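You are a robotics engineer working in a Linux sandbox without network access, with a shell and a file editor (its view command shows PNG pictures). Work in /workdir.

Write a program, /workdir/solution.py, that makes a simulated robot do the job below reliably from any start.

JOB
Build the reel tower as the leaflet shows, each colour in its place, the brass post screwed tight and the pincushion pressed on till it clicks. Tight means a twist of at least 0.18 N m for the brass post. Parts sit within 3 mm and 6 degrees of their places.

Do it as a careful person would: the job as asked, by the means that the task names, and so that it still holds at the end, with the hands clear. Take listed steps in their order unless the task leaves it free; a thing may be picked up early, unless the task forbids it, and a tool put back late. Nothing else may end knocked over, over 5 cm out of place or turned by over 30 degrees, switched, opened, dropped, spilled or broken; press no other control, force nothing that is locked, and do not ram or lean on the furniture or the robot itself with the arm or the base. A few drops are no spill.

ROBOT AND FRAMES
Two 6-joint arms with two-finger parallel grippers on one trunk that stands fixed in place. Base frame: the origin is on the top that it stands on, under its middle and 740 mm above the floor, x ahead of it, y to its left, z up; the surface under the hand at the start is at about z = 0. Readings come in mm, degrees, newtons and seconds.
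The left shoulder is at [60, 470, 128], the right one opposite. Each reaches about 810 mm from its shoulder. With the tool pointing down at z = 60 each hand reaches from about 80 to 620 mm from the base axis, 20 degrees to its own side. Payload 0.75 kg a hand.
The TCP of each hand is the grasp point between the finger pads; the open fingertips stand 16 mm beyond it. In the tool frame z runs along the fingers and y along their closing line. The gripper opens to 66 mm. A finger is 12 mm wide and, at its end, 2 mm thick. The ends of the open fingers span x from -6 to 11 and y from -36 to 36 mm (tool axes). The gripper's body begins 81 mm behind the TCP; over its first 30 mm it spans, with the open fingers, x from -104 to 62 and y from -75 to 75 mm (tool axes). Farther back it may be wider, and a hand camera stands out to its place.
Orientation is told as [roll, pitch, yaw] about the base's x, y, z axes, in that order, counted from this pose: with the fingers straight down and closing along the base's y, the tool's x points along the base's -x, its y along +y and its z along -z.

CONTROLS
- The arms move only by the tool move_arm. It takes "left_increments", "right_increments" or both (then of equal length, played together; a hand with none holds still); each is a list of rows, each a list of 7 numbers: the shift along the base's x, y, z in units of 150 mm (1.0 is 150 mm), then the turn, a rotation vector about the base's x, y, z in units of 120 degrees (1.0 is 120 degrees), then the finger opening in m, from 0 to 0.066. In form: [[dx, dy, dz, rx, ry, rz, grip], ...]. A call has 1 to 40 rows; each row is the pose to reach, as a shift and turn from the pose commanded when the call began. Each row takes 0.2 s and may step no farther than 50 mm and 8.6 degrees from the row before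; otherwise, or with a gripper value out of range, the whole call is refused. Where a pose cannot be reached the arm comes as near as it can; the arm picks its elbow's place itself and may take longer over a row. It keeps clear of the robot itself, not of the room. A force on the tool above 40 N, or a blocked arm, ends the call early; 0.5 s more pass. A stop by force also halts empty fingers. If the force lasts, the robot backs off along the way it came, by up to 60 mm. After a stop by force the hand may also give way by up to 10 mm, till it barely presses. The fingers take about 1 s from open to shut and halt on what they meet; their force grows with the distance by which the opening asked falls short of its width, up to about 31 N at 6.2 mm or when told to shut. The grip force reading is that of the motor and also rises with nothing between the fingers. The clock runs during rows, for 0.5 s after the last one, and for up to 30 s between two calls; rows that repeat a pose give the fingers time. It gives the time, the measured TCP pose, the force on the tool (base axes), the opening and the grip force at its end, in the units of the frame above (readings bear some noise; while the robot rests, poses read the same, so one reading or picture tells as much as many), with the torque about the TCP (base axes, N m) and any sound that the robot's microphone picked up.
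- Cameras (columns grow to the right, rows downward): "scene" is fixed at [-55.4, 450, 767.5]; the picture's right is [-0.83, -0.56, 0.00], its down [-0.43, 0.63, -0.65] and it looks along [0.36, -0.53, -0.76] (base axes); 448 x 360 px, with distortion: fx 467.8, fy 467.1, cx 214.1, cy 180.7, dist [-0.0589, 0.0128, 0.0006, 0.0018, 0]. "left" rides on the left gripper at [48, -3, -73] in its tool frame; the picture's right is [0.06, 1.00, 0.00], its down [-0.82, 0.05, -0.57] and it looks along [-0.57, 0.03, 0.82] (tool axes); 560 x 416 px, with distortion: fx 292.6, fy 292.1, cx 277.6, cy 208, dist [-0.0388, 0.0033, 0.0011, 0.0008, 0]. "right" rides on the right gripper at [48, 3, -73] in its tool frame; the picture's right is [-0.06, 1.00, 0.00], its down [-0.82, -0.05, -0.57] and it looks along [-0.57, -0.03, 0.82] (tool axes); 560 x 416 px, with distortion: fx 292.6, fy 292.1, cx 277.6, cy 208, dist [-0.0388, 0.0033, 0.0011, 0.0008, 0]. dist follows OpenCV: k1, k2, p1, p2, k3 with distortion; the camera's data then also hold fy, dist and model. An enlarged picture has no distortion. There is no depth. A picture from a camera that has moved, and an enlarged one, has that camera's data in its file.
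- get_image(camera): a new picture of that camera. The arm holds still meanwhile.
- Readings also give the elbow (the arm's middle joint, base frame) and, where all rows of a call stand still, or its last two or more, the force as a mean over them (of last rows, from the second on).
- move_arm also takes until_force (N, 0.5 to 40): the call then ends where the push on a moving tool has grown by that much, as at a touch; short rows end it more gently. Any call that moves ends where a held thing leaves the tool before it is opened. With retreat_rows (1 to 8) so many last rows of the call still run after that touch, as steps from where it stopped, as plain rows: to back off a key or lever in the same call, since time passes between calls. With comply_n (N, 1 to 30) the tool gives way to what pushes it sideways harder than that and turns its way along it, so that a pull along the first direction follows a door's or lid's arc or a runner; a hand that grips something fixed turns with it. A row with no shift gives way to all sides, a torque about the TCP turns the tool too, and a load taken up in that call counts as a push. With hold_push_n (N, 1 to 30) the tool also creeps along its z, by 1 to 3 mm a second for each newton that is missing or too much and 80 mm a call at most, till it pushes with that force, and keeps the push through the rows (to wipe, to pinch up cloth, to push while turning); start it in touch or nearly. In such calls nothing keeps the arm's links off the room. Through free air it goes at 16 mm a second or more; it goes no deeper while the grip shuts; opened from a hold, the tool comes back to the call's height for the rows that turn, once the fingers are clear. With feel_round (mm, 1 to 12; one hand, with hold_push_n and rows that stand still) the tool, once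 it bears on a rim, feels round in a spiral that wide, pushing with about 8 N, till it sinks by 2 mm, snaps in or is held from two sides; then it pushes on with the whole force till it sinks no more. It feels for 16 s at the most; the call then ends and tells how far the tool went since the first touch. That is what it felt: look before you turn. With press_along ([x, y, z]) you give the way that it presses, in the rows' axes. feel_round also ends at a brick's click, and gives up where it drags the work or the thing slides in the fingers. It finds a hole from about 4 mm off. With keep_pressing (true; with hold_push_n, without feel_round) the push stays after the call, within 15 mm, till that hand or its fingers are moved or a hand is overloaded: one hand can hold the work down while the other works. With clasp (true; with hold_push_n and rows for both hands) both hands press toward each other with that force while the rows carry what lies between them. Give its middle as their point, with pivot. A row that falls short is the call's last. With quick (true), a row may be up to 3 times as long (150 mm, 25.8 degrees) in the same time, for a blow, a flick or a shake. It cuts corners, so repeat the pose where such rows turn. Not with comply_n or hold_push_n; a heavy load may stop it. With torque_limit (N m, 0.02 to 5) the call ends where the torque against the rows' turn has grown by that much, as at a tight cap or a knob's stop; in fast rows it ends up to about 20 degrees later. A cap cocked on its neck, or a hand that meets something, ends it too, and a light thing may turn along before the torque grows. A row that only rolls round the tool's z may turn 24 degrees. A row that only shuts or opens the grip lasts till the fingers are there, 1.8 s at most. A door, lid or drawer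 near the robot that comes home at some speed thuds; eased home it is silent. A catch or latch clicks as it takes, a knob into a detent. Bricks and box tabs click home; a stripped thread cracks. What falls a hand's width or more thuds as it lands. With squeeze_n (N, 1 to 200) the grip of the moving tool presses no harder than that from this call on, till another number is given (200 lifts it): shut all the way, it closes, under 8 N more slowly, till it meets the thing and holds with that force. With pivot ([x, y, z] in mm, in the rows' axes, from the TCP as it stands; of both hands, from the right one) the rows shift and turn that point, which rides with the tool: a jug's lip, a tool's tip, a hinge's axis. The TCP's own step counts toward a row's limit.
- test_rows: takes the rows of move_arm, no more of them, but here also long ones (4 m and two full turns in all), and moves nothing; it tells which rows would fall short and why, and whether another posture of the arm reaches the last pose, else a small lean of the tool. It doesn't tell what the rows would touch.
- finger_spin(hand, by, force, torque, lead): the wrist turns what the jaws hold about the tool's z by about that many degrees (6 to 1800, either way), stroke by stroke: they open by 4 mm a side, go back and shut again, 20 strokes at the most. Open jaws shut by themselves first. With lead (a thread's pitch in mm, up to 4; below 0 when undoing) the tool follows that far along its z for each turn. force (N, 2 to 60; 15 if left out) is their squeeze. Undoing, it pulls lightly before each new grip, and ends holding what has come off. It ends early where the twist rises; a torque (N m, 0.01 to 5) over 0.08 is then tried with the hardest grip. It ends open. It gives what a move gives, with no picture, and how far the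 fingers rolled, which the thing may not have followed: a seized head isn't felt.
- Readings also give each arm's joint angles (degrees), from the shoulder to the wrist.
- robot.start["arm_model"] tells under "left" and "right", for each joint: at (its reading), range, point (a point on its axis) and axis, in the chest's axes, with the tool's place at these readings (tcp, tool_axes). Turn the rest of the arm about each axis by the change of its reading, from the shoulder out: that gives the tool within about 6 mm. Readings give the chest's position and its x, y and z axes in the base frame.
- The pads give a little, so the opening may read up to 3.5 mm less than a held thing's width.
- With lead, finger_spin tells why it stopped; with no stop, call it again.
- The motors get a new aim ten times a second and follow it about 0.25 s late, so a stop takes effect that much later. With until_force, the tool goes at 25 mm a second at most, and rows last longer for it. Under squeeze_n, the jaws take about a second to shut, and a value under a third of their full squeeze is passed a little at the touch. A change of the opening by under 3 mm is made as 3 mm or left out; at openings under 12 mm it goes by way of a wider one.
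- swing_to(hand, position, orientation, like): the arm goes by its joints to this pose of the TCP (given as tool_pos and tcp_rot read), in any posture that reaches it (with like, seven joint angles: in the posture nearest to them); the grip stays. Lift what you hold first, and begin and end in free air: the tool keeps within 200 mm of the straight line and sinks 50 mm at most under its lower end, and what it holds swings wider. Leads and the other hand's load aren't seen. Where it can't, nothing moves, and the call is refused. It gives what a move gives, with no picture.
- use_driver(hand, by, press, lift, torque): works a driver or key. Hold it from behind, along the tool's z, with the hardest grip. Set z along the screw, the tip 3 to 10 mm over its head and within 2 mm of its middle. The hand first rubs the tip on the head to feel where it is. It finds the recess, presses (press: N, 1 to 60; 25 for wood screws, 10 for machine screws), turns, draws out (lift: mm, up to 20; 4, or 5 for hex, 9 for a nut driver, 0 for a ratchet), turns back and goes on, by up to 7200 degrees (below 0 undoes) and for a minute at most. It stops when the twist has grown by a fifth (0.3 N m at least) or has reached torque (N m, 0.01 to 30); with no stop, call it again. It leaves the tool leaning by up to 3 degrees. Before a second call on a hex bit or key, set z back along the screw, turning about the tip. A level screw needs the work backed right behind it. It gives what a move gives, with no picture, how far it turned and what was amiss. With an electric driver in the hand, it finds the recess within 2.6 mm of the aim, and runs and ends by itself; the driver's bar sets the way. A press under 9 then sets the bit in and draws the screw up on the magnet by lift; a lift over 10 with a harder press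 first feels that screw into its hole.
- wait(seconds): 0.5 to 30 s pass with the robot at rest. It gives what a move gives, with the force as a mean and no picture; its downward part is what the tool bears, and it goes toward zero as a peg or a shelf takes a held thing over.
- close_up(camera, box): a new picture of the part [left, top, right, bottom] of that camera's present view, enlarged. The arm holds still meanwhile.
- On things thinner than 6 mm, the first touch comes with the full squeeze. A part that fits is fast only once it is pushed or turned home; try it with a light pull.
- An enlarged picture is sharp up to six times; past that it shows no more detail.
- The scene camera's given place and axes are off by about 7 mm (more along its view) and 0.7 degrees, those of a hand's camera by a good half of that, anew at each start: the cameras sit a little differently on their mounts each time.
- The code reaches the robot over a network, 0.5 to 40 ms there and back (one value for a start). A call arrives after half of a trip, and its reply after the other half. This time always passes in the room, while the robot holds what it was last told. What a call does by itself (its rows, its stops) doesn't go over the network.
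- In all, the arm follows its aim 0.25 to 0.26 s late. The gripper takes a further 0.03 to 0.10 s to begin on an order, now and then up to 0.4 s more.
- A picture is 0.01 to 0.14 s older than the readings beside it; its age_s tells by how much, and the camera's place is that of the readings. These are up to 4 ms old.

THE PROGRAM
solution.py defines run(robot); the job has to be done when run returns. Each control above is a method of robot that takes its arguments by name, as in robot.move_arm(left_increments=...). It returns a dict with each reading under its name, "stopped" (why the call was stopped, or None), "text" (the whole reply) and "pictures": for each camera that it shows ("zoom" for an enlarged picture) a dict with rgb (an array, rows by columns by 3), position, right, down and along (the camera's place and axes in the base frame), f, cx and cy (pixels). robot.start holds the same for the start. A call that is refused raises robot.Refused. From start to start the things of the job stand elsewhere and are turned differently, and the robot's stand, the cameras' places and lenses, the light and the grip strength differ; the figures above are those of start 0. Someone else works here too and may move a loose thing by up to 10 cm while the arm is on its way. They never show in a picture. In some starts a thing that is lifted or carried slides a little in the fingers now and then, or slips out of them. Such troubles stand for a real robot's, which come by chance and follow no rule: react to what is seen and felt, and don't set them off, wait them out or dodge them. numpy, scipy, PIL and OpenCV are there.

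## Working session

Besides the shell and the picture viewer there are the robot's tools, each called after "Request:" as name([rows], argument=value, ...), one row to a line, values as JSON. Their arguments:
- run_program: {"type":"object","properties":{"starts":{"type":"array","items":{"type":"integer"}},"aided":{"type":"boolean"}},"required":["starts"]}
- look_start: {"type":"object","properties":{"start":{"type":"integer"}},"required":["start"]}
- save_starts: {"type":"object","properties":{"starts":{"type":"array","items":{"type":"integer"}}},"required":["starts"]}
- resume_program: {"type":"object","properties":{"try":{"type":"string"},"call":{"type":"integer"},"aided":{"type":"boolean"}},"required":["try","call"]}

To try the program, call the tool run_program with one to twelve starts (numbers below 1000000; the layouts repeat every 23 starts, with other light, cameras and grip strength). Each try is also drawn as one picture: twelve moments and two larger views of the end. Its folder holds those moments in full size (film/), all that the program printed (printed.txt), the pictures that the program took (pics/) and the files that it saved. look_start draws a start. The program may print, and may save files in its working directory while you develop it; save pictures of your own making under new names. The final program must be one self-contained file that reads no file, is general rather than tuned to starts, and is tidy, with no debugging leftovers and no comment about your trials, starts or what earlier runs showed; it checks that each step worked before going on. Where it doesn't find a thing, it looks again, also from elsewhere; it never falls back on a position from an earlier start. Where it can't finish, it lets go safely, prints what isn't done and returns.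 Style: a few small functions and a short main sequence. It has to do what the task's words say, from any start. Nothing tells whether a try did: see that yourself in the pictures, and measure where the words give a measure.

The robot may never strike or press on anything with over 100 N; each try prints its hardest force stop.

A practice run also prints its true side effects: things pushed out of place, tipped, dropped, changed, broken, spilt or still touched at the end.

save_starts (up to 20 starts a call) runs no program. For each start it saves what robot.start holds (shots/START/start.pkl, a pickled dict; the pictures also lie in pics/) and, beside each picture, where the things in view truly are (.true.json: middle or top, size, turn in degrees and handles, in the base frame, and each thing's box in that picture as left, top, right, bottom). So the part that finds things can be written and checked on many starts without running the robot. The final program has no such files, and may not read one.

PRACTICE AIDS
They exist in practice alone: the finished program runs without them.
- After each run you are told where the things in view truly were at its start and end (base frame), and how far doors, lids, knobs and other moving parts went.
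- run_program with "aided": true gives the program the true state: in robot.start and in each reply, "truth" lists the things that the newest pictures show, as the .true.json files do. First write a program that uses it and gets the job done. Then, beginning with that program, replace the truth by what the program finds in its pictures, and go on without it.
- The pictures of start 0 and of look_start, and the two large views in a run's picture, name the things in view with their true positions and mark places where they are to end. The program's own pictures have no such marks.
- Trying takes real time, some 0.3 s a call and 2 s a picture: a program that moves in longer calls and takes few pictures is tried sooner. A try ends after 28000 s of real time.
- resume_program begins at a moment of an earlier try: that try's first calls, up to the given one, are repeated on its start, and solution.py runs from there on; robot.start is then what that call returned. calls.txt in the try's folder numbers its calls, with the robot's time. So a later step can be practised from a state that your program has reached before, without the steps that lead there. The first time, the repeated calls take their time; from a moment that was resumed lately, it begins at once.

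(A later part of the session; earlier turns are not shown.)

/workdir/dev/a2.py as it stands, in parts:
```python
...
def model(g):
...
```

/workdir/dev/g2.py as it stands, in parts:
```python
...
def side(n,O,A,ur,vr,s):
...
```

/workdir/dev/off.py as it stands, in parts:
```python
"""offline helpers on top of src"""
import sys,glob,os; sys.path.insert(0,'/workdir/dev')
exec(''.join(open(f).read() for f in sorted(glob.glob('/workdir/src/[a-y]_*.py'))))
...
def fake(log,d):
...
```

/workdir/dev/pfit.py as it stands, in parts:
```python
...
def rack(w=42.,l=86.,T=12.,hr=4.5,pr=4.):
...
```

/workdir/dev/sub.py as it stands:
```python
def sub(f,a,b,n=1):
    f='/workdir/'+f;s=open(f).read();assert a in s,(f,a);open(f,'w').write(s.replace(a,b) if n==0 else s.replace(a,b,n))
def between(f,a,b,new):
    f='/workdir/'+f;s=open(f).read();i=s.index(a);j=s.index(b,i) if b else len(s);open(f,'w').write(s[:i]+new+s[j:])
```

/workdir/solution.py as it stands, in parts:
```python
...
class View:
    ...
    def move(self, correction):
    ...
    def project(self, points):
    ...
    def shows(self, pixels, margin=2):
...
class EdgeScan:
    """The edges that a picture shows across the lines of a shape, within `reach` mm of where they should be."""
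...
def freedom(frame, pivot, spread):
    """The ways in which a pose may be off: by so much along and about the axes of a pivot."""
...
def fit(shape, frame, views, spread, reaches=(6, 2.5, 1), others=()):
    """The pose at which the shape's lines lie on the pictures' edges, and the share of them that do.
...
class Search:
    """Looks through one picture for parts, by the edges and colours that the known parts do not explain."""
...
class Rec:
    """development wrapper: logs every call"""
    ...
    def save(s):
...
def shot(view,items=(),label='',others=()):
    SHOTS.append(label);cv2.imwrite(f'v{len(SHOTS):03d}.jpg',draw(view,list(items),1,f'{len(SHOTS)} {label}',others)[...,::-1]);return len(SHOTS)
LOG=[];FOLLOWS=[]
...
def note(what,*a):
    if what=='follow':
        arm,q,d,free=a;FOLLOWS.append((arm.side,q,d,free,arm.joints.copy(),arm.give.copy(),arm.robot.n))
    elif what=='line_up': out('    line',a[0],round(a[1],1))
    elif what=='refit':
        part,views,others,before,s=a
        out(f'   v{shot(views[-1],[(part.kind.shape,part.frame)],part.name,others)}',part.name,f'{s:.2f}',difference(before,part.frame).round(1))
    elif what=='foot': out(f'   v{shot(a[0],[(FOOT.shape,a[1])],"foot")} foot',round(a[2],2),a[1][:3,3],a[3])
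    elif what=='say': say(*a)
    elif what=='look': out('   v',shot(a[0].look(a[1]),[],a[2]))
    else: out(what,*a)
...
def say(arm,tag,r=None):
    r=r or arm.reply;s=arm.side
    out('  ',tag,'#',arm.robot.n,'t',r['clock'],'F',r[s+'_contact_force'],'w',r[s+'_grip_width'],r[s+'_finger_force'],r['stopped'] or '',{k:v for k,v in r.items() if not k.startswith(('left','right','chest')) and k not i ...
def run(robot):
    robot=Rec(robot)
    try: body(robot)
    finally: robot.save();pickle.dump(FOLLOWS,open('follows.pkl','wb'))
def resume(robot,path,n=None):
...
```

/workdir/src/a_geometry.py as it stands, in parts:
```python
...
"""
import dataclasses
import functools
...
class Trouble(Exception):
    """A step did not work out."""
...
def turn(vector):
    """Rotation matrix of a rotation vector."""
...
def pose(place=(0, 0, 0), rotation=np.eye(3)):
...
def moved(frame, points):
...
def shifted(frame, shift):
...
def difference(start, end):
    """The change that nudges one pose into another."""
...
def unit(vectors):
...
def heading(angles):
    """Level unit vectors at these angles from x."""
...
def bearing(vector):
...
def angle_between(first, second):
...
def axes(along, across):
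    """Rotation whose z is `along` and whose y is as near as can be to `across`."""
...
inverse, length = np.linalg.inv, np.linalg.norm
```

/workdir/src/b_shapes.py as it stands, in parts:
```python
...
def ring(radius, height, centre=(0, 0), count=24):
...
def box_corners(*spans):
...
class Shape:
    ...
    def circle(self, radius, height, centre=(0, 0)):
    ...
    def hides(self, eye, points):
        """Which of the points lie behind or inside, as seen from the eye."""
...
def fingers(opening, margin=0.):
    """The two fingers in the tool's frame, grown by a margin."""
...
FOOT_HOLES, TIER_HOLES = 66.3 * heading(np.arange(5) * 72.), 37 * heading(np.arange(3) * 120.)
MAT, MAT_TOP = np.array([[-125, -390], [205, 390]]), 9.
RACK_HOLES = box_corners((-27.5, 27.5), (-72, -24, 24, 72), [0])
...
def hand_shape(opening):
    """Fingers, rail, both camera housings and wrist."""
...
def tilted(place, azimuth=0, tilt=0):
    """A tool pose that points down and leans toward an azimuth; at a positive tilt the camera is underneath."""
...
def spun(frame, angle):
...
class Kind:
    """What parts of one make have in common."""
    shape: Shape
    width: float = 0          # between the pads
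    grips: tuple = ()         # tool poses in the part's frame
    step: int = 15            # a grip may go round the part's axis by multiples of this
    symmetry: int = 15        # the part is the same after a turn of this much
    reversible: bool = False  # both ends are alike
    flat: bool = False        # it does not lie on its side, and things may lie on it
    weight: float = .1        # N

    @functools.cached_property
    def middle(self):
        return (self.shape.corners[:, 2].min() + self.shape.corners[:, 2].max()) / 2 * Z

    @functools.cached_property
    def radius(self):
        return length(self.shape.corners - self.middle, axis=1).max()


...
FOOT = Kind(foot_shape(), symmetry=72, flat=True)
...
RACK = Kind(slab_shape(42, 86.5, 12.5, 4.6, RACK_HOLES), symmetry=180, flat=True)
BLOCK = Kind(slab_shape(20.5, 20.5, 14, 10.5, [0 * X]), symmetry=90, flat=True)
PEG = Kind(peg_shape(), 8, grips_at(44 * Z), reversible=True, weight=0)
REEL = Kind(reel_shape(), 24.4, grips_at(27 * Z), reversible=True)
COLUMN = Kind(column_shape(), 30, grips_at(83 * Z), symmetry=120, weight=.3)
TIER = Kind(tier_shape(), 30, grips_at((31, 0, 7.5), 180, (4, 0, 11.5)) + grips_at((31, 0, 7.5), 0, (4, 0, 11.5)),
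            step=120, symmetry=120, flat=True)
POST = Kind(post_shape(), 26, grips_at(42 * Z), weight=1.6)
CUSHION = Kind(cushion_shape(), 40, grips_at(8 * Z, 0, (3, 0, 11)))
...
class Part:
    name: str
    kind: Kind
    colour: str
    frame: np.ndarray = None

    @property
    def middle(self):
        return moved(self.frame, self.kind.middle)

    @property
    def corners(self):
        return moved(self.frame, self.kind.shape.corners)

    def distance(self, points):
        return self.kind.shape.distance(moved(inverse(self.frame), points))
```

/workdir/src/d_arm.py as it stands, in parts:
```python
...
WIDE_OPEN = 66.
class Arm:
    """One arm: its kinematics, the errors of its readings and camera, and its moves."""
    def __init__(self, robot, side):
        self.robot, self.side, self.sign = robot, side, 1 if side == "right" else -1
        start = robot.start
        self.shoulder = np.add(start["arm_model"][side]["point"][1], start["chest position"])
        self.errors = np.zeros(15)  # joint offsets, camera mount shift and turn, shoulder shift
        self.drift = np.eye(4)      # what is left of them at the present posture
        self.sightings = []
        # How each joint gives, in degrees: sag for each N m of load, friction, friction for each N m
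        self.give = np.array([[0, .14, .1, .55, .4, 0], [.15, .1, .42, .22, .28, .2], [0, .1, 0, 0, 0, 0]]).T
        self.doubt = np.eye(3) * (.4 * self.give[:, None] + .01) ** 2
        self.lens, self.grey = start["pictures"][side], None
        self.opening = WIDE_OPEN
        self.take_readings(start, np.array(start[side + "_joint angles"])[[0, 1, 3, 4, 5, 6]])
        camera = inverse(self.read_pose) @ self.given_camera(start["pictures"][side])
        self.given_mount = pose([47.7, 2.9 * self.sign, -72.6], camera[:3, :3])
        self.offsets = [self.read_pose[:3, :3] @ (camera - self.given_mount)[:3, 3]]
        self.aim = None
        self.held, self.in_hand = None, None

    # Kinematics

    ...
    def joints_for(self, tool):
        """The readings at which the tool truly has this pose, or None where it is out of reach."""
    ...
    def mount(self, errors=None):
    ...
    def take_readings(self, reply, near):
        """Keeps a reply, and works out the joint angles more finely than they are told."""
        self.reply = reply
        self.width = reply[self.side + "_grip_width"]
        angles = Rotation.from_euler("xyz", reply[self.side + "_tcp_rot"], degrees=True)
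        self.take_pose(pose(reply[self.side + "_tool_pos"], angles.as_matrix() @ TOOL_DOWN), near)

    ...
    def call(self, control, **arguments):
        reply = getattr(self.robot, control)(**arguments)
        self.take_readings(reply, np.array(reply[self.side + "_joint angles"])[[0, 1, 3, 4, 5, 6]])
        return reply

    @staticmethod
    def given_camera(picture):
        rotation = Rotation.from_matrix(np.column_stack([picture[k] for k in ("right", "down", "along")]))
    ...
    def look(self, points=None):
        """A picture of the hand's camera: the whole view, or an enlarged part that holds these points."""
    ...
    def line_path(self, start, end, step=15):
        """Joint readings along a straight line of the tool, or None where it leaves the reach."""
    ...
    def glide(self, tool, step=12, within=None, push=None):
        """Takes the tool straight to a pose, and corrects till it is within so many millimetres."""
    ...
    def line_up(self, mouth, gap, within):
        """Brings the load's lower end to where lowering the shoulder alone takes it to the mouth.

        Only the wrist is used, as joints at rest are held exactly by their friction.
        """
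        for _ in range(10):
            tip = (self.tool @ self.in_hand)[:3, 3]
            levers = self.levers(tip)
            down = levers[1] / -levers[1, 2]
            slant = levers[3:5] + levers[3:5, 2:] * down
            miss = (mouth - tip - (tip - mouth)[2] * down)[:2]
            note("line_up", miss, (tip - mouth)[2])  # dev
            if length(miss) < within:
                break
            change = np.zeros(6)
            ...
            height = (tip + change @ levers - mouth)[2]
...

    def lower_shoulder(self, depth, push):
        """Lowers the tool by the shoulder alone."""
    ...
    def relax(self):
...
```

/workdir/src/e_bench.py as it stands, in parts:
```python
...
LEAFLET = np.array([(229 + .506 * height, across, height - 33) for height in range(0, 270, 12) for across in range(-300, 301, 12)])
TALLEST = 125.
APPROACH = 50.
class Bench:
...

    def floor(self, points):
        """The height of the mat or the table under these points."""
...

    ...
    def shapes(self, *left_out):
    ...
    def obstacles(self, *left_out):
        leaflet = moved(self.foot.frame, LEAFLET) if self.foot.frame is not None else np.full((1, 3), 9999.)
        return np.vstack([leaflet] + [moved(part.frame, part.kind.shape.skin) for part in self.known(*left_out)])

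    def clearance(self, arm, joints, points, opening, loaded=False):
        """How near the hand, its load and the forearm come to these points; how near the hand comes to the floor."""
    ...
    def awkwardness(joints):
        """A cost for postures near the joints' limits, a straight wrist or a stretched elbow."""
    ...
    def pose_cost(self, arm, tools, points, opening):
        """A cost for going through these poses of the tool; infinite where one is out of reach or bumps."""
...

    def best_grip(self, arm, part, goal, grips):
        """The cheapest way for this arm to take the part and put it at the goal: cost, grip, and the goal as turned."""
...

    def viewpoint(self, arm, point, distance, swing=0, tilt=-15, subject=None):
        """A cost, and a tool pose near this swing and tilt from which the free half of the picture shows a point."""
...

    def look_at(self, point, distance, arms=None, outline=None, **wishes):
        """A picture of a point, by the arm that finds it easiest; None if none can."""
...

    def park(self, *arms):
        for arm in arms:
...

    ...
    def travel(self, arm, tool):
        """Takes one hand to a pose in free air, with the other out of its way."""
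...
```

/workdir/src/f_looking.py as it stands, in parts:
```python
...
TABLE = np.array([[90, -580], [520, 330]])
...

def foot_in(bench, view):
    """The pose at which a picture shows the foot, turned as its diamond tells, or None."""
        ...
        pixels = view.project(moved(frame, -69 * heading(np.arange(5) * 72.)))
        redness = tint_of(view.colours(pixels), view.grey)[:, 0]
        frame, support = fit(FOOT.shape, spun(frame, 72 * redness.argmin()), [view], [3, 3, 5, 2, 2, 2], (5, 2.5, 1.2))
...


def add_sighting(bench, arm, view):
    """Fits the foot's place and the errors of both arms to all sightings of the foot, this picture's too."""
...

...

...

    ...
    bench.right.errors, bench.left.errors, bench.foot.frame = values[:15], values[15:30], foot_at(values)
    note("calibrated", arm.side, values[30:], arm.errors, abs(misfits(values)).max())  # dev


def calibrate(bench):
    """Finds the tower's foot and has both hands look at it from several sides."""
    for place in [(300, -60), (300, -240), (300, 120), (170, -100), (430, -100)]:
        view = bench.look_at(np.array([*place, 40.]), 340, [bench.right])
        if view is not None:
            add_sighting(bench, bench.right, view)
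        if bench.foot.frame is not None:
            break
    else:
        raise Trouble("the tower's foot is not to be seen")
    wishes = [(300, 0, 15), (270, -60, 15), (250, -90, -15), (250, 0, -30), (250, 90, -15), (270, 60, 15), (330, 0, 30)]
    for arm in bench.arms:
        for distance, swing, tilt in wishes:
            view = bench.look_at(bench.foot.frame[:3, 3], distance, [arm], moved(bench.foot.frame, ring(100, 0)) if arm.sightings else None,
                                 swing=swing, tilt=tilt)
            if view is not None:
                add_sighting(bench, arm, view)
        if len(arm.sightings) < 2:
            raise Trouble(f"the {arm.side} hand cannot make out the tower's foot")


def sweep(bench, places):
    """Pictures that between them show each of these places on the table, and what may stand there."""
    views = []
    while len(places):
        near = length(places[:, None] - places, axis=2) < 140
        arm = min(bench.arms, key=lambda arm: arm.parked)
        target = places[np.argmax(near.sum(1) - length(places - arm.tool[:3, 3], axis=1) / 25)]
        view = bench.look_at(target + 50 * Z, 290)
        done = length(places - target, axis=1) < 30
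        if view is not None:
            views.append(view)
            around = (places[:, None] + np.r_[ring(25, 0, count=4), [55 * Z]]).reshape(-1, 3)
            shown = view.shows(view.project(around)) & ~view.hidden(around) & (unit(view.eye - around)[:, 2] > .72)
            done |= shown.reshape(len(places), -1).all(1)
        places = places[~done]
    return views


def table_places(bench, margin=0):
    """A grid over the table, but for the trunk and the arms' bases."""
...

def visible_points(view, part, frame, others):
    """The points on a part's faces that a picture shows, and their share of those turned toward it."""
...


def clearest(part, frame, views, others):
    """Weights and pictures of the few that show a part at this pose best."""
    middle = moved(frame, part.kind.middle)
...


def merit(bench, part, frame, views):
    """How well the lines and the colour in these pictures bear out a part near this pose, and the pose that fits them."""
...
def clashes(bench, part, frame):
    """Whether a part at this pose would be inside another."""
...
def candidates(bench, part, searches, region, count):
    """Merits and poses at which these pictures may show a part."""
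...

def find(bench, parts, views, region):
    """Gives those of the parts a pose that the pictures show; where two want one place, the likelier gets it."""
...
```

```bash
cd /workdir && python3 - <<'E'
import sys; sys.path.insert(0,'dev')
from sub import *
# ---- shapes
sub('src/b_shapes.py','''    @functools.cached_property
    def radius(self):''','''    @functools.cached_property
    def flip(self):
        """Turns the part end for end."""
        return pose(2 * self.middle, turn(180 * X))

    @functools.cached_property
    def radius(self):''')
sub('src/b_shapes.py','''    frame: np.ndarray = None

''','''    frame: np.ndarray = None  # None while it is not known
    last: np.ndarray = None   # where it was before that
    loose: bool = True

    def forget(self):
        if self.frame is not None:
            self.last, self.frame = self.middle, None

''')
# ---- arm
sub('src/d_arm.py','''        self.held, self.in_hand = None, None
''','''        self.held, self.in_hand = None, None
        self.heard = ""
''')
sub('src/d_arm.py','''        reply = getattr(self.robot, control)(**arguments)
''','''        reply = getattr(self.robot, control)(**arguments)
        self.heard += str(reply.get("heard") or "")
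''')
sub('src/d_arm.py','''    @property
    def parked(self):''','''    @property
    def load(self):
        """The pose of what the fingers hold."""
        return self.tool @ self.in_hand

    @property
    def holding(self):
        return self.held is not None and abs(self.width - self.held.kind.width + 1.5) < 5 and self.width > 2.5

    @property
    def parked(self):''')
sub('src/d_arm.py','(self.tool @ self.in_hand)[:3, 3]','self.load[:3, 3]')
# ---- bench
between('src/e_bench.py','TALLEST = 125.','    def floor','''# The trunk and the arms' bases
ROBOT = np.vstack([ring(radius, height, centre, 60) for centre, radius, low, high in
                   [((0, 0), 60, 0, 70), ((0, 0), 28, 70, 500)]
                   + [((60, side), *drum) for side in (-470, 470) for drum in ((104, 0, 20), (70, 20, 170))]
                   for height in range(low, high + 1, 10)])
TALLEST = 125.
APPROACH = 50.


@dataclasses.dataclass
class Plan:
    """How an arm takes a part, seen as at `start`, and puts it at `goal`."""
    cost: float = np.inf
    arm: Arm = None
    start: np.ndarray = None
    grip: np.ndarray = None
    goal: np.ndarray = None


def cheapest(plans):
    return min(plans, key=lambda plan: plan.cost, default=Plan())


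class Bench:
    """Both arms and all that is known to stand on the table; plans moves that keep clear of it."""

    def __init__(self, robot):
        self.right, self.left = self.arms = [Arm(robot, side) for side in ("right", "left")]
        self.foot, self.rack = Part("foot", FOOT, "wood", loose=False), Part("peg rack", RACK, "walnut", loose=False)
        self.parts = [self.foot, self.rack, Part("block", BLOCK, "walnut", loose=False)]
        self.surveyed = False

    def add(self, name, kind, colour):
        self.parts.append(Part(name, kind, colour))
        return self.parts[-1]

''')
sub('src/e_bench.py','np.vstack([leaflet] + [','np.vstack([leaflet, ROBOT] + [')
between('src/e_bench.py','    def best_grip','    def viewpoint','''    def take_cost(self, arm, tool, points, kind):
        if abs(tool[2, 1]) > .25 or tool[2, 2] > -.4:
            return np.inf
        line = [shifted(tool, -back * tool[:3, 2]) for back in (0, APPROACH / 2, APPROACH)]
        return self.pose_cost(arm, line, points, kind.width + 18) + 20 * abs(tool[2, 1])

    def put_cost(self, arm, tool, points, kind):
        return self.pose_cost(arm, [shifted(tool, height * Z) for height in (0, 25, 60)], points, kind.width + 12)

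    def plan(self, part, goal, grips):
        """The cheapest way for either arm to take the part by one of these grips and put it at the goal."""
        kind, points, best = part.kind, self.obstacles(part), Plan()
        angles = np.arange(0, 360, kind.step)
        turns = angles - angles[:, None]
        starts = [part.frame] + [part.frame @ kind.flip] * kind.reversible
        for grip, arm, start in itertools.product(grips, self.arms, starts):
            cost = angle_between(grip[:3, 2], -Z) / 8 + 4 * (grip[2, 0] > .1)
            if cost < best.cost:
                cost = cost + np.array([[self.take_cost(arm, spun(start, angle) @ grip, points, kind)] for angle in angles])
            if cost.min() < best.cost:
                cost = cost + [self.put_cost(arm, spun(goal, angle) @ grip, points, kind) for angle in angles]
                cost[turns % kind.symmetry > 0] = np.inf
                take, put = np.unravel_index(cost.argmin(), cost.shape)
                best = cheapest([best, Plan(cost.min(), arm, start, spun(np.eye(4), angles[take]) @ grip, spun(goal, turns[take, put]))])
        return best

    def plan_with_load(self, arm, goal, margin=25):
        """The goal as it is, or turned about its axis where that is easier by a margin for the load as it sits."""
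        kind, points = arm.held.kind, self.obstacles(arm.held)
        return cheapest(Plan(self.put_cost(arm, spun(goal, angle) @ inverse(arm.in_hand), points, kind) + margin * (angle > 0),
                             arm, goal=spun(goal, angle)) for angle in range(0, 360, kind.symmetry))

''')
between('src/e_bench.py','    def look_at(','    def park','''    def face(self, point, distance, arms=None, **wishes):
        """Points a camera at a point; gives the arm that found that easiest, or None if none can."""
        options = [(*self.viewpoint(arm, point, distance, **wishes), arm) for arm in arms or self.arms]
        _, tool, arm = min(options, key=lambda option: option[0] + 2 * option[2].parked)
        if tool is not None:
            arm.opening = WIDE_OPEN
            self.travel(arm, tool)
            return arm

''')
# ---- looking
between('src/f_looking.py','TABLE = ','def foot_in','''TABLE = np.array([[10, -580], [520, 340]])
SURE, PLAUSIBLE, GONE = .45, .26, .12  # merits


''')
between('src/f_looking.py','def add_sighting','    view.grey','''def add_sighting(bench, arm):
    """Looks at the foot, and fits its place and the errors of both arms to all sightings of it."""
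    view = arm.look(moved(bench.foot.frame, ring(100, 0)) if arm.sightings else None)
''')
between('src/f_looking.py','def calibrate','def visible_points','''def calibrate(bench):
    """Finds the tower's foot and has both hands look at it from several sides."""
    for place in [(300, -60), (300, -240), (300, 120), (170, -100), (430, -100)]:
        if bench.foot.frame is None and bench.face(np.array([*place, 40.]), 340, [bench.right]):
            add_sighting(bench, bench.right)
    wishes = [(300, 0, 15), (270, -60, 15), (250, -90, -15), (250, 0, -30), (250, 90, -15), (270, 60, 15), (330, 0, 30)]
    for arm in bench.arms:
        for distance, swing, tilt in wishes if bench.known() else []:
            if bench.face(bench.foot.frame[:3, 3], distance, [arm], swing=swing, tilt=tilt):
                add_sighting(bench, arm)
        if len(arm.sightings) < 2:
            raise Trouble(f"the {arm.side} hand cannot make out the tower's foot")


def table_region(bench, margin, centres=None):
    """A test for points: on the table in front of the leaflet and, with centres, within arm's length of one."""
    def region(points):
        inside = ((points[:, :2] >= TABLE[0] - margin) & (points[:, :2] <= TABLE[1] + margin)).all(1)
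        inside &= moved(inverse(bench.foot.frame), points)[:, 0] < LEAFLET[0, 0] - 4
        return inside if centres is None else inside & (length(points[:, None, :2] - centres[:, :2], axis=2).min(1) < 110 + margin)
    return region


def sweep(bench, region, tilt):
    """Pictures that between them show all of a region of the table, and what may stand there."""
    places, views = box_corners(range(-60, 600, 48), range(-660, 660, 48), [0]), []
    bases = np.array([[0, 0], *(arm.shoulder[:2] for arm in bench.arms)])
    places = places[region(places) & (length(places[:, None, :2] - bases, axis=2) > [80, 125, 125]).all(1)]
    while len(places):
        near = length(places[:, None] - places, axis=2) < 140
        hand = min(bench.arms, key=lambda arm: arm.parked).tool[:3, 3]
        target = places[np.argmax(near.sum(1) - length(places - hand, axis=1) / 25)]
        arm, done = bench.face(target + 50 * Z, 290, tilt=tilt), length(places - target, axis=1) < 30
        if arm:
            views.append(view := arm.look())
            around = (places[:, None] + np.r_[ring(25, 0, count=4), [55 * Z]]).reshape(-1, 3)
            shown = view.shows(view.project(around)) & ~view.hidden(around) & (unit(view.eye - around)[:, 2] > .7)
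            done |= shown.reshape(len(places), -1).all(1)
        places = places[~done]
    return views


''')
between('src/f_looking.py','def find(','','''def variants(kind):
    """The turns of a part that a far look may have confused."""
    ends = [np.eye(4)] + [kind.flip] * (not kind.reversible and not kind.flat)
    return [spun(end, roll) for end in ends for roll in range(0, 15 if kind.flat else kind.symmetry, 15)]


def inspect(bench, part):
    """Measures a part's pose from near by, or forgets it if it is not there; gives the pictures taken."""
    arm = bench.face(part.middle, 270, tilt=10, subject=part)
    if arm is None:
        return []
    views = [arm.look(), arm.look(part.middle + ring(part.kind.radius + 22, 0))]
    worth, frame = max((merit(bench, part, part.frame @ variant, views[1:]) for variant in variants(part.kind)),
                       key=lambda result: result[0])
    note("inspect", part, views, frame, worth)  # dev
    if worth > PLAUSIBLE:
        part.frame = frame
    else:
        part.forget()
    return views


def find(bench, parts, views, region):
    """Gives a pose to those of the parts that the pictures show; where two want one place, the likelier gets it."""
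    for count in (9, 30):
        missing, doubted = [part for part in parts if part.frame is None], []
        searches = [Search(view, bench.known()) for view in views if missing]
        found = [one for part in missing for one in candidates(bench, part, searches, region, count)]
        for worth, frame, part in sorted(found, key=lambda one: -one[0]):
            if part.frame is None and worth > GONE and doubted.count(part) < 3 and not clashes(bench, part, frame):
                part.frame, last = frame, part.last
                note("found", part, worth)  # dev
                if worth < SURE:
                    doubted.append(part)
                    views = views + inspect(bench, part)[:1]
                    part.last = last


def search_for(bench, parts):
    """Looks for parts whose pose is not known: round where they were last, then everywhere, from two slants."""
    for nearby, margin, tilt in (True, 10, 0), (False, 0, 0), (False, 60, 20):
        missing = [part for part in parts if part.frame is None]
        centres = np.array([part.last for part in missing if part.last is not None]) if nearby else None
        if missing and (centres is None or len(centres)):
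            bench.surveyed = False
            find(bench, missing, sweep(bench, table_region(bench, margin, centres), tilt), table_region(bench, margin + 50, centres))
    bench.surveyed = True
    for part in parts:
        part.last = None


def survey(bench):
    """Finds everything on the table. The pegs are taken to stand in their rack till a closer look tells otherwise."""
    views, region = sweep(bench, table_region(bench, 0), -15), table_region(bench, 60)
    find(bench, [part for part in bench.parts if not part.loose], views, region)
    holes = [] if bench.rack.frame is None else sorted(moved(bench.rack.frame, RACK_HOLES), key=lambda hole: length(hole - bench.foot.middle))
    for peg, hole in zip([part for part in bench.parts if part.kind is PEG], holes):
        peg.frame = pose(hole)
    find(bench, bench.parts, views, region)
    search_for(bench, bench.parts)


def locate(bench, part):
    """Makes sure of where a part is, and that none of the loose ones around it has been moved."""
    for _ in range(3):
        search_for(bench, [other for other in bench.parts if other is part or other.last is not None])
        if part.frame is None:
            break
        views = inspect(bench, part)[:1]
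        for other in bench.known(part):
            if other.loose and other.kind is not PEG and any(weight > .55 for weight, _ in clearest(other, other.frame, views, bench.shapes(other))):
                if merit(bench, other, other.frame, views)[0] < GONE:
                    note("gone", other.name)  # dev
                    other.forget()
        if all(other.frame is not None or other.last is None for other in bench.parts):
            return
    if part.frame is None:
        raise Trouble(f"the {part.name} is not to be found")
''')
E
cat > src/g_handling.py <<'E'


# ------------------------------------------------------------------ handling

TIGHTENING = .26  # N m
UPRIGHT_GRIPS = [tilted(43 * Z) @ inverse(pose(4 * Z))]  # on the post's axis


@dataclasses.dataclass(eq=False)
class Seat:
    """A place for a part: `offset` is its pose on the `base`, into or onto which it goes by `depth`."""
    part: Part
    base: Part
    offset: np.ndarray
    depth: float
    lead: float = 0  # how much higher still the part has to come in
    tries: int = 0

    @property
    def frame(self):
        return self.base.frame @ self.offset

    def has_part(self, within):
        """Whether the part stands on the seat's axis, and no more than so far above its place."""
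        local = inverse(self.frame) @ self.part.frame
        return length(local[:2, 3]) < 4 and angle_between(local[:3, 2], Z) < 6 and -6 < local[2, 3] < within


def refit(bench, part, views, spread, reaches, pivot):
    """Corrects a part's pose from pictures, and returns the share of its lines that they bear out."""
    before = part.frame  # dev
    part.frame, support = fit(part.kind.shape, part.frame, views, freedom(part.frame, pivot, spread), reaches, bench.shapes(part))
    note("refit", part, views, bench.shapes(part), before, support)  # dev
    return support


def anchor(bench, arm, views):
    """Takes the arm's remaining error at this posture from how the foot appears."""
    foot, known = bench.foot, bench.foot.frame
    if refit(bench, foot, views[:1], [2.5, 2.5, 2, .3, .3, .4], (7, 2.5, 1), pose(arm.tool[:3, 3])) > .45:
        correction = known @ inverse(foot.frame)
        arm.drift = correction @ arm.drift
        for view in views:
            view.move(correction)
    foot.frame = known


def look_at_load(bench, arm, views):
    """Measures how the load sits in the fingers, where it may have slid or swung."""
    part, pads, results = arm.held, arm.tool @ pose(9 * Z), []
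    for swing, slide in [(0, 0), *itertools.product((0, -15, 15, -30, 30, -50, 50), (0, -9, 9))]:
        part.frame = pads @ pose(rotation=turn(swing * Y)) @ inverse(pads) @ arm.load @ pose(slide * Z)
        results.append((refit(bench, part, views if results else views[1:], [2.5, .8, 2.5, 2.5, 4, 2], (8, 3, 1.2), pads), part.frame))
        if results[-1][0] > .65:
            break
    support, part.frame = max(results, key=lambda result: result[0])
    if support < .4 or not arm.holding:
        raise Trouble(f"the {part.name} is no longer seen in the fingers")
    arm.in_hand = inverse(arm.tool) @ part.frame


def turned_like(frame, model, symmetry):
    """A pose, turned about its axis as far toward a model's turn as the symmetry allows."""
    upright = Rotation.align_vectors([frame[:3, 2]], [model[:3, 2]])[0].as_matrix()
    angle = bearing(upright @ model[:3, 0] @ frame[:3, :3])
    return spun(frame, angle if symmetry < 120 else symmetry * round(angle / symmetry))


def grasp(bench, part, plan):
    """Looks at the part from close by and grips it."""
    arm, part.frame = plan.arm, plan.start
    arm.opening, tool = min(part.kind.width + 20, WIDE_OPEN), part.frame @ plan.grip
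    bench.travel(arm, shifted(tool, -APPROACH * tool[:3, 2]))
    view = arm.look(part.middle + 1.3 * (part.corners - part.middle))
    if refit(bench, part, [view], [4, 4, 2.5, 1.5, 1.5, 3], (10, 3, 1.2), pose(part.middle)) < .5:
        part.forget()
        raise Trouble(f"the {part.name} is not where it was")
    arm.glide(part.frame @ plan.grip, within=1.8)
    arm.held, arm.in_hand = part, inverse(arm.tool) @ part.frame
    arm.grip(0)
    note("say", arm, "gripped")  # dev
    if not arm.holding:
        raise Trouble(f"the fingers missed the {part.name}")


def sighting_pose(bench, arm, tool, mouth):
    """A pose near this one from which the load does not hide the mouth."""
    points, back = bench.obstacles(arm.held), inverse(arm.in_hand)
    for shift in [0 * X] + [size * way for size in (10, 20, 30, 40) for way in heading(np.arange(0, 360, 45))]:
        near = shifted(tool, shift)
        eye, rim = arm.mount()[:3, 3], moved(inverse(near), mouth + ring(4, 0))
        hidden = arm.held.kind.shape.hides(moved(back, eye), moved(back, rim)) | fingers(arm.width).hides(eye, rim)
        joints = arm.joints_for(near)
        if hidden.mean() < .4 and joints is not None and bench.clearance(arm, joints, points, arm.width, True)[0] > 8:
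            return near
    return tool


def sight_seat(bench, arm, seat, goal):
    """Brings the load over its seat and measures both; gives the goal as measured."""
    part, base = arm.held, seat.base
    for _ in range(3):
        mouth = shifted(goal, (seat.depth + seat.lead) * Z)
        bench.travel(arm, sighting_pose(bench, arm, shifted(mouth, 13 * Z) @ inverse(arm.in_hand), mouth[:3, 3]))
        part.frame = arm.load
        views = [arm.look(), arm.look(np.r_[part.corners, mouth[:3, 3] + np.r_[ring(12, 0), ring(12, -seat.lead)]])]
        if seat.depth and base is not bench.rack:
            anchor(bench, arm, views)
        look_at_load(bench, arm, views)
        if seat.depth:
            spread = {FOOT: [.6, .6, .4, 0, 0, 0], RACK: [3, 3, 2, 0, 0, 1]}.get(base.kind, [.6, .6, .4, .8, .8, 1.5])
            refit(bench, base, views, spread, (5 * spread[0], 1.2), pose(base.frame[:3, 3]))
        wanted = turned_like(seat.frame, part.frame, part.kind.symmetry)
        plan = bench.plan_with_load(arm, wanted)
        if plan.cost == np.inf:
            break
        goal = plan.goal
        if abs(difference(wanted, goal)).max() < 1 and angle_between(part.frame[:3, 2], goal[:3, 2]) < 10:
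            return goal
    raise Trouble(f"the {part.name} sits badly in the fingers")


def enter(bench, arm, seat, goal):
    """Starts the load into or onto its seat; gives the goal as measured."""
    gap = 4.
    for _ in range(6):
        goal = sight_seat(bench, arm, seat, goal)
        mouth = moved(goal, seat.depth * Z)
        hover = pose(mouth + gap * Z, goal[:3, :3]) @ inverse(arm.in_hand)
        if seat.lead:
            arm.glide(shifted(hover, seat.lead * Z), within=1.8)
        arm.glide(hover, within=3)
        if not seat.depth:
            return goal
        arm.line_up(mouth, gap, .7)
        for depth, push in (arm.load[2, 3] - mouth[2] + 5, 0), (2, 8):
            arm.lower_shoulder(depth, push)
            note("say", arm, f"push {push} sunk {mouth[2] - arm.load[2, 3]:.1f} off {(arm.load[:3, 3] - mouth).round(1)}")  # dev
            if mouth[2] - arm.load[2, 3] > 3.5:
                return goal
        note("look", arm, mouth + ring(25, 0), "miss")  # dev
        arm.glide(shifted(hover, (seat.lead + 4) * Z), push=0)
    raise Trouble(f"the {arm.held.name} does not go in")


def press(arm, goal, push):
    """Pushes the load down to its goal; gives the height that is left."""
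    arm.glide(shifted(goal, -Z) @ inverse(arm.in_hand), 7, push=push)
    note("say", arm, f"home {push} left {arm.load[2, 3] - goal[2, 3]:.1f}")  # dev
    return arm.load[2, 3] - goal[2, 3]


def push_home(arm, goal):
    any(press(arm, goal, push) < 1.5 for push in (0, 5, 10))


def click_on(arm, goal):
    """Presses harder and harder till the click is heard."""
    for push in range(0, 36, 5):
        press(arm, goal, push)
        if "snap" in arm.heard or "click" in arm.heard:
            return
    raise Trouble(f"the {arm.held.name} does not click")


def screw_tight(arm, goal):
    """Turns the post down till it takes the torque at once."""
    part, centre = arm.held, arm.tool
    arm.relax()
    for _ in range(7):
        reply = arm.call("finger_spin", hand=arm.side, by=720, force=15, torque=TIGHTENING, lead=1.)
        note("say", arm, "spin")  # dev
        arm.aim, arm.opening, arm.held = None, arm.width, None
        part.frame = goal
        if "torque" in (reply["stopped"] or "") and abs(reply["fingers rolled"]) < 100:
            return
        arm.glide(pose([*centre[:2, 3], arm.tool[2, 3]], axes(centre[:3, 2], arm.tool[:3, 1])), within=1.5)
    raise Trouble(f"the {part.name} does not get tight")


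def let_go(arm):
    """Opens the fingers a little, without a push left in the arm, and draws the hand up and back."""
    if arm.held:
        arm.relax()
        arm.grip(max(arm.width, arm.held.kind.width - 1) + 14)
        arm.held = None
    arm.glide(shifted(arm.tool, 25 * Z), push=0)


def release(bench, arm, part, goal):
    """Leaves the part at its goal and looks at how it stands."""
    part.frame = goal
    let_go(arm)
    back = shifted(arm.tool, -25 * arm.tool[:3, 2])
    if arm.line_path(arm.tool, back):
        arm.glide(back)
    if refit(bench, part, [arm.look(part.corners)], [1, 1, 3, 1.5, 1.5, 3], (6, 2, 1), pose(goal[:3, 3])) < .5:
        part.frame = goal
        raise Trouble(f"the {part.name} is not seen where it was put")
E
cat > src/h_main.py <<'E'


# ------------------------------------------------------------------ building

FOOT_COLOURS, TIER_COLOURS = ("yellow", "orange", "red", "blue", "green"), ("pink", "purple", "white")
AWKWARD = 28.  # a plan's cost from which a second grip may be better
MOST_TRIES = 9


def pegs_and_reels(bench, base, holes, colours, depth):
    """The leaflet's two steps for the holes of the foot or the tier."""
    pegs, reels = [], []
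    for hole, colour in sorted(zip(holes, colours), key=lambda pair: pair[0][1]):
        peg = bench.add(f"peg for the {colour} reel", PEG, "walnut")
        pegs.append(Seat(peg, base, pose(hole - depth * Z), depth))
        reels.append(Seat(bench.add(f"{colour} reel", REEL, colour), peg, pose(depth * Z), 62 - depth))
    return [pegs, reels]


def leaflet_steps(bench):
    """The seats of each step of the leaflet."""
    column, tier = bench.add("column", COLUMN, "wood"), bench.add("tier", TIER, "wood")
    post, cushion = bench.add("brass post", POST, "brass"), bench.add("pincushion", CUSHION, "velvet")
    return [*pegs_and_reels(bench, bench.foot, FOOT_HOLES, FOOT_COLOURS, 14),
            [Seat(column, bench.foot, pose(-13 * Z), 13)],
            [Seat(tier, column, pose(88 * Z), 13.5, 13.5)],
            [Seat(post, column, pose(102 * Z), 13)],
            *pegs_and_reels(bench, tier, TIER_HOLES + 14 * Z, TIER_COLOURS, 11),
            [Seat(cushion, post, pose(52 * Z), 8)]]


def spare_seats(bench, part):
    """Free places to stand a part for a new grip, the roomiest first: the rack's holes for a peg, else the mat."""
    points = bench.obstacles(part)
    if part.kind is PEG and bench.rack.frame is not None:
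        seats = [Seat(part, bench.rack, pose(hole), 12.5) for hole in RACK_HOLES]
        return [seat for seat in seats if length(points - moved(seat.frame, 40 * Z), axis=1).min() > 15]
    seats = []
    for spot in box_corners(*(np.arange(low + 40, high - 39, 30) for low, high in MAT.T), [-24]):
        place = moved(bench.foot.frame, spot)
        room = length(points[:, :2] - place[:2], axis=1).min() - part.kind.width / 2 - 40 * (part.kind is TIER)
        joints = bench.right.joints_for(tilted(place + 70 * Z, bearing(place - bench.right.shoulder)))
        if room > 15 and joints is not None:
            seats.append((bench.awkwardness(joints) - min(room, 80) / 8, Seat(part, bench.foot, pose(spot), 0)))
    seats = [seat for _, seat in sorted(seats, key=lambda pair: pair[0])]
    return [seat for k, seat in enumerate(seats) if all(length(seat.offset - other.offset) > 35 for other in seats[:k])]


def stand_aside(bench, arm, seat, goal):
    part, goal = arm.held, enter(bench, arm, seat, goal)
    press(arm, shifted(goal, -Z), 2)
    release(bench, arm, part, goal)


def take(bench, part, plan):
    grasp(bench, part, plan)
    plan.arm.glide(shifted(plan.arm.tool, 28 * Z), push=0)


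def moved_aside(bench, part, most):
    """Stands a part at a free place, if that can be done for less than this cost."""
    options = []
    for seat in spare_seats(bench, part)[:10]:
        options.append((bench.plan(part, seat.frame, part.kind.grips), seat))
        if len(options) > 2 and min(plan.cost for plan, _ in options) < AWKWARD:
            break
    plan, seat = min(options, key=lambda option: option[0].cost, default=(Plan(), None))
    note("plan", "aside", part, plan)  # dev
    if plan.cost < most:
        take(bench, part, plan)
        stand_aside(bench, plan.arm, seat, plan.goal)
    return plan.cost < most


def fit_part(bench, seat):
    """Puts a part in its seat and checks it there, or only stands it aside where it needs a second grip."""
    part = seat.part
    locate(bench, part)
    started = seat.has_part(seat.depth - 3)
    plan = bench.plan(part, seat.frame, UPRIGHT_GRIPS if part.kind is POST else part.kind.grips)
    note("plan", "started" if started else "direct", part, plan)  # dev
    if not started and plan.cost > AWKWARD and moved_aside(bench, part, plan.cost - 12):
        return
    if plan.cost == np.inf:
        raise Trouble(f"no hand can get at the {part.name}")
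    arm, arm.heard = plan.arm, ""
    if started:
        grasp(bench, part, plan)
        goal = turned_like(seat.frame, part.frame, part.kind.symmetry)
    else:
        take(bench, part, plan)
        goal = enter(bench, arm, seat, plan.goal)
    {POST: screw_tight, CUSHION: click_on}.get(part.kind, push_home)(arm, goal)
    release(bench, arm, part, goal)
    if not seat.has_part(2.5):
        raise Trouble(f"the {part.name} is not home")
    part.frame, part.loose = turned_like(part.frame, seat.frame, part.kind.symmetry), False


def lay_down(bench, arm):
    """Puts the load on a free place: upright if the hand can do that, or else as it is."""
    part, seats = arm.held, spare_seats(bench, arm.held)
    for seat in seats[:10]:
        plan = bench.plan_with_load(arm, seat.frame, 0)
        if plan.cost < 2 * AWKWARD:
            with contextlib.suppress(Trouble):
                return stand_aside(bench, arm, seat, plan.goal)
            break
    if arm.holding:
        spot = spare_seats(bench, dataclasses.replace(part, kind=REEL))[0].frame[:3, 3]
        lowest = np.r_[moved(arm.load, part.kind.shape.corners), moved(arm.tool, hand_shape(round(arm.width)).corners)][:, 2].min()
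        tool = shifted(arm.tool, spot - [*arm.load[:2, 3], lowest])
        bench.travel(arm, shifted(tool, 40 * Z))
        arm.glide(tool, push=0)


def recover(bench, seat):
    """Gets the hands empty after a mishap, and notes where to look for what they held."""
    for arm in bench.arms:
        part = arm.held
        if part is None:
            continue
        with contextlib.suppress(Trouble):
            arm.grip(0)
            part.frame = arm.load
            if arm.holding and not (part is seat.part and seat.has_part(seat.depth - 3)):
                arm.glide(shifted(arm.tool, 25 * Z), push=0)
                lay_down(bench, arm)
        if arm.held:
            part.frame, holding = arm.load, arm.holding
            if part is seat.part and length(part.frame[:2, 3] - seat.frame[:2, 3]) < 8:
                part.frame = turned_like(seat.frame, part.frame, part.kind.symmetry)
            elif not holding:
                part.forget()
            with contextlib.suppress(Trouble):
                let_go(arm)


def build(bench, steps):
    """Works through the leaflet's steps in their order, trying again after each mishap."""
    for seats in steps:
        while pending := [seat for seat in seats if seat.part.loose]:
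            seat = min(pending, key=lambda seat: seat.tries)
            note("step", bench, steps, seat)  # dev
            if seat.tries >= MOST_TRIES:
                raise Trouble(f"the {seat.part.name} cannot be fitted")
            seat.tries += 1
            try:
                fit_part(bench, seat)
            except Trouble as trouble:
                print(f"Trying again: {trouble}.")
                note("TROUBLE", trouble)  # dev
                recover(bench, seat)


def run(robot):
    bench = Bench(robot)
    steps = leaflet_steps(bench)
    try:
        calibrate(bench)
        survey(bench)
        build(bench, steps)
    except Trouble as trouble:
        print(f"Stopping: {trouble}.")
    for arm in bench.arms * 2:
        with contextlib.suppress(Trouble):
            bench.park(arm)
    undone = [seat.part.name for seats in steps for seat in seats if seat.part.loose]
    print("Not fitted: " + ", ".join(undone) + "." if undone else "The tower is built.")
E
python3 - <<'E'
import sys; sys.path.insert(0,'/workdir/dev')
from sub import *
sub('src/a_geometry.py','import dataclasses','import contextlib\nimport dataclasses')
sub('src/d_arm.py','''        reply = getattr(self.robot, control)(**arguments)
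''','''        try:
            reply = getattr(self.robot, control)(**arguments)
        except self.robot.Refused as refusal:
            self.aim = None
            raise Trouble(f"the {self.side} arm refused: {refusal}") from refusal
''')
E
cat > dev/common.py <<'E'
np.set_printoptions(precision=2,suppress=True,linewidth=200)
import time as _time
SHOTS=[];T0=_time.process_time();ROBOT_=[]
def draw(view,items,s=1,label='',others=()):
    im=cv2.resize(view.rgb.clip(0,255).astype('u1'),None,fx=s,fy=s,interpolation=cv2.INTER_CUBIC)
    for k,(shape,frame) in enumerate(items):
        sc=EdgeScan(view,shape,frame,1,list(others)+items[:k]+items[k+1:])
        ok=(sc.strength*(abs(sc.place)*sc.step<max(.25*sc.scale,.8))).max(1)>.25 if len(sc.pixels) else []
        for p,k in zip(sc.pixels,ok): cv2.circle(im,tuple(((p*s+(s-1)/2)*16).round().astype(int).tolist()),18,(0,255,0) if k else (255,0,255),-1,cv2.LINE_AA,4)
    cv2.putText(im,label,(3,16),0,.55,(0,255,255),2)
    return im
def shot(view,items=(),label='',others=()):
    SHOTS.append(label);cv2.imwrite(f'v{len(SHOTS):03d}.jpg',draw(view,list(items),1,f'{len(SHOTS)} {label}',others)[...,::-1]);return len(SHOTS)
FOLLOWS=[]
def out(*a): open('dev.txt','a').write(' '.join(str(x) for x in a)+'\n')
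def note(what,*a):
    if what=='follow':
        arm,q,d,free=a;FOLLOWS.append((arm.side,q,d,free,arm.joints.copy(),arm.give.copy(),arm.robot.n))
    elif what=='guess': pass
    elif what=='line_up': out('    line',a[0],round(a[1],1))
    elif what=='refit':
        part,views,others,before,s=a
        out(f'   v{shot(views[-1],[(part.kind.shape,part.frame)],part.name,others)}',part.name,f'{s:.2f}',difference(before,part.frame).round(1))
    elif what=='inspect':
        part,views,frame,w=a
        out(f'   v{shot(views[0])},v{shot(views[1],[(part.kind.shape,frame)],part.name)} inspect',part.name,f'{w:.2f}',difference(part.frame,frame).round(1))
    elif what=='found': out('   found',a[0].name,round(a[1],2),a[0].middle.round(),a[0].frame[:3,2])
    elif what=='plan':
        tag,part,p=a
        out('  plan',tag,part.name,round(p.cost,1),*(() if p.arm is None else (p.arm.side,round(angle_between(p.grip[:3,2],-Z)*np.sign(.01-p.grip[2,0])),p.arm.joints_for(p.start@p.grip).round(),p.arm.joints_for(p.goal@p.grip).round(),'at',part.middle.round(),part.frame[:3,2])))
    elif what=='step':
        B,steps,seat=a;r=B.right.robot
        out('==',seat.part.name,'try',seat.tries,'#',r.n,'t',max(x.reply['clock'] for x in B.arms),'cpu',round(_time.process_time()-T0));checkpoint(B,steps)
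    elif what=='foot': out(f'   v{shot(a[0],[(FOOT.shape,a[1])],"foot")} foot',round(a[2],2),a[1][:3,3],a[3])
    elif what=='say': say(*a)
    elif what=='look': out('   v',shot(a[0].look(a[1]),[],a[2]))
    elif what=='calibrated': pass
    else: out(what,*a)
def checkpoint(B,steps):
    parts=[(p.frame,p.last,p.loose) for p in B.parts]
    arms=[{**a.__dict__,'robot':None,'held':a.held and B.parts.index(a.held),'lens':{**a.lens,'rgb':a.lens['rgb']}} for a in B.arms]
    import gzip;pickle.dump((parts,arms,[s.tries for st in steps for s in st]),gzip.open(f'ck{B.right.robot.n}.pkl','wb',1))
def restore(robot,path):
    import gzip;parts,arms,tries=pickle.load(gzip.open(path,'rb'))
    global Arm
    A=Arm;Arm=lambda *a:A.__new__(A);B=Bench(robot);Arm=A;steps=leaflet_steps(B);B.surveyed=True
    for p,x in zip(B.parts,parts): p.frame,p.last,p.loose=x
    for a,d in zip(B.arms,arms): a.__dict__.update(d);a.robot=robot;a.held=None if a.held is None else B.parts[a.held]
    for s,t in zip([s for st in steps for s in st],tries): s.tries=t
    if robot: robot.n=int(path.split('ck')[-1][:-4])
    return B,steps
def say(arm,tag,r=None):
    r=r or arm.reply;s=arm.side
    out('  ',tag,'#',arm.robot.n,'t',r['clock'],'F',r[s+'_contact_force'],'w',r[s+'_grip_width'],r[s+'_finger_force'],r['stopped'] or '',{k:v for k,v in r.items() if not k.startswith(('left','right','chest')) and k not in('clock','text','pictures','stopped','truth')} or '')
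final_run=run
def body(robot): final_run(robot)
def run(robot):
    robot=Rec(robot)
    try: body(robot)
    except Exception:
        import traceback;out(traceback.format_exc());raise
    finally: robot.save();pickle.dump(FOLLOWS,open('follows.pkl','wb'));out('END cpu',round(_time.process_time()-T0))
E
./build.sh dev/common.py && python3 -m pyflakes solution.py 2>&1 | head; grep -n "look_at(" src/*.py
```

```text
python3.13: No module named pyflakes
```

```bash
cd /workdir && cat > dev/t3.py <<'E'
import sys,time; sys.path.insert(0,'dev')
from off import *
import off
def load_bench(s):
    d=f'runs/019_start{s}';log=pickle.load(open(d+'/log.pkl','rb'));B=Bench(fake(log,d));steps=leaflet_steps(B);B.surveyed=True
    _,F,E=pickle.load(open(d+'/survey.pkl','rb'));B.right.errors,B.left.errors=E
    W=dict(pickle.load(open(d+'/found.pkl','rb')));M={'peg rack':'rack','brass post':'post','pincushion':'cushion'}
    for p in B.parts: p.frame=W.get(M.get(p.name,p.name.split()[0]))
    for peg,hole in zip([p for p in B.parts if p.kind is PEG],sorted(moved(B.rack.frame,RACK_HOLES),key=lambda h:length(h-B.foot.middle))): peg.frame=pose(hole)
    return B,steps
def desc(p): return f'{p.cost:.0f}'+('' if p.arm is None else f'{p.arm.side[0]}{round(angle_between(p.grip[:3,2],-Z)*np.sign(.01-p.grip[2,0]))}')
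if __name__=='__main__':
  for s in map(int,sys.argv[1:]):
    B,steps=load_bench(s);t0=time.time();line=f'{s}:'
    for seats in steps:
        line+=' |'
        for seat in seats:
            part=seat.part
            G=UPRIGHT_GRIPS if part.kind is POST else part.kind.grips
            p=B.plan(part,seat.frame,G);line+=f' {part.name[:3] if part.kind is not PEG else ""}{"_" if part.frame[2,2]<.7 else ""}{desc(p)}'
            if p.cost>AWKWARD:
                O=[]
                for sp in spare_seats(B,part)[:10]:
                    O.append((B.plan(part,sp.frame,part.kind.grips),sp))
                    if len(O)>2 and min(q.cost for q,_ in O)<AWKWARD: break
                q,sp=min(O,key=lambda o:o[0].cost,default=(Plan(),None));line+=f'(>{desc(q)}'
                if q.cost<p.cost-12:
                    part.frame=q.goal;line+=f'@{q.goal[:2,3].round()}>'+desc(B.plan(part,seat.frame,G))
                line+=')'
            part.frame=seat.frame
    print(line,round(time.time()-t0),flush=True)
E
export OMP_NUM_THREADS=1; (python3 dev/t3.py 2 5 6 7 9 12 > /tmp/a.txt 2>&1 & python3 dev/t3.py 13 15 16 18 20 22 > /tmp/b.txt 2>&1; wait); cat /tmp/a.txt /tmp/b.txt
```

```text
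2: | 2r12 1r0 3r24 2r12 2l12 | gre0r0 blu2r0 yel0r0 red0r0 ora_inf(>inf) | col0r0 | tieinf(>inf) | bra_inf(>23r-56@[ 339. -469.]>0r0) | 3r24 11r44 4l24 | whi2r12 pin4r0 pur1r0 | pininf(>inf) 20
5: | 2r12 1r0 3r24 2r12 2l12 | gre1r0 blu_18r54 yel_inf(>inf) red0r0 ora2r0 | col3r24 | tieinf(>inf) | bra_inf(>25r54@[ 401. -289.]>0r0) | 3r24 11r44 4l24 | whi2r12 pin3r0 pur1r0 | pininf(>inf) 20
6: | 2r12 0r0 3r24 2l12 2l12 | gre0r0 blu2r0 yel0r0 red1r0 ora2r0 | col_inf(>inf) | tieinf(>inf) | bra_inf(>inf) | 3r24 10r44 4l24 | whi2r12 pin3r0 pur2r0 | pin6r0 13
7: | 4r24 2r12 4l24 0l0 0l0 | gre1r0 blu1r0 yel_27r54 red0r0 ora1r0 | col0r0 | tieinf(>inf) | bra_inf(>16r44@[ 424. -214.]>0r0) | 5r34 21l54 2l12 | whi3r12 pin3r0 pur1r0 | pininf(>inf) 19
9: | 4l24 2l12 2l12 0l0 0l0 | gre2r12 blu_inf(>inf) yel1r0 red1r0 ora2r12 | col2l12 | tieinf(>inf) | bra_inf(>29l54@[ 221. -189.]>3r0) | 16r54 15l44 2l12 | whi4r12 pin10r12 pur9r12 | pininf(>inf) 20
12: | 2r12 0r0 3r24 2l12 2l12 | gre1r0 blu1r0 yel0r0 red1r0 ora_14r54 | col3r24 | tieinf(>inf) | bra_inf(>36r-56@[ 241. -476.]>1r0) | 3r24 10r44 4l24 | whi3r12 pin10r-24 pur2r0 | pin8r0 15
13: | 2r12 0r0 3r24 2l12 2l12 | gre1r0 blu0r0 yel_22r54 red1r0 ora1r0 | col0r0 | tieinf(>inf) | bra_inf(>inf) | 3r24 10r44 4l24 | whi2r12 pin3r0 pur1r0 | pininf(>inf) 17
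15: | 3r24 2r12 4l24 0l0 0l0 | gre2r0 blu1r0 yel1r0 red2r12 ora_inf(>inf) | col3r24 | tieinf(>inf) | bra_inf(>21r54@[ 365. -386.]>0r0) | 7r34 22l54 2l12 | whi2r12 pin_inf(>inf) pur2r0 | pin4r0 13
16: | 2r12 1r0 3r24 2l12 2l12 | gre0r0 blu1r0 yel_21r-36 red2r12 ora0r0 | col0r0 | tieinf(>inf) | bra_inf(>inf) | 3r24 11r44 4l24 | whi2r12 pin3r0 pur1r0 | pininf(>inf) 19
18: | 4l24 2l12 2l12 0l0 0l0 | gre0r0 blu0r0 yel0r0 red1r0 ora3r12 | col3l12 | tie8l0 | bra_inf(>26r54@[ 363. -190.]>1r0) | 16r54 15l44 2l12 | whi2r12 pin_inf(>inf) pur_29r54(>17r54@[ 363. -190.]>9r12) | pin24r0 15
20: | 2r12 1r0 3r24 2l12 2l12 | gre0r0 blu1r0 yel0r0 red1r0 ora1r0 | col0r0 | tieinf(>inf) | bra_inf(>inf) | 3r24 10r44 4l24 | whi2r12 pin_inf(>inf) pur1r0 | pininf(>inf) 19
22: | 2r12 0r0 3r24 2l12 2l12 | gre1r0 blu_17r54 yel_24r-36 red2r12 ora1r0 | col0r0 | tieinf(>inf) | bra_inf(>18r54@[ 395. -292.]>0r0) | 3r24 10r44 4l24 | whi2r12 pin3r0 pur2r0 | pin10r0 12
```

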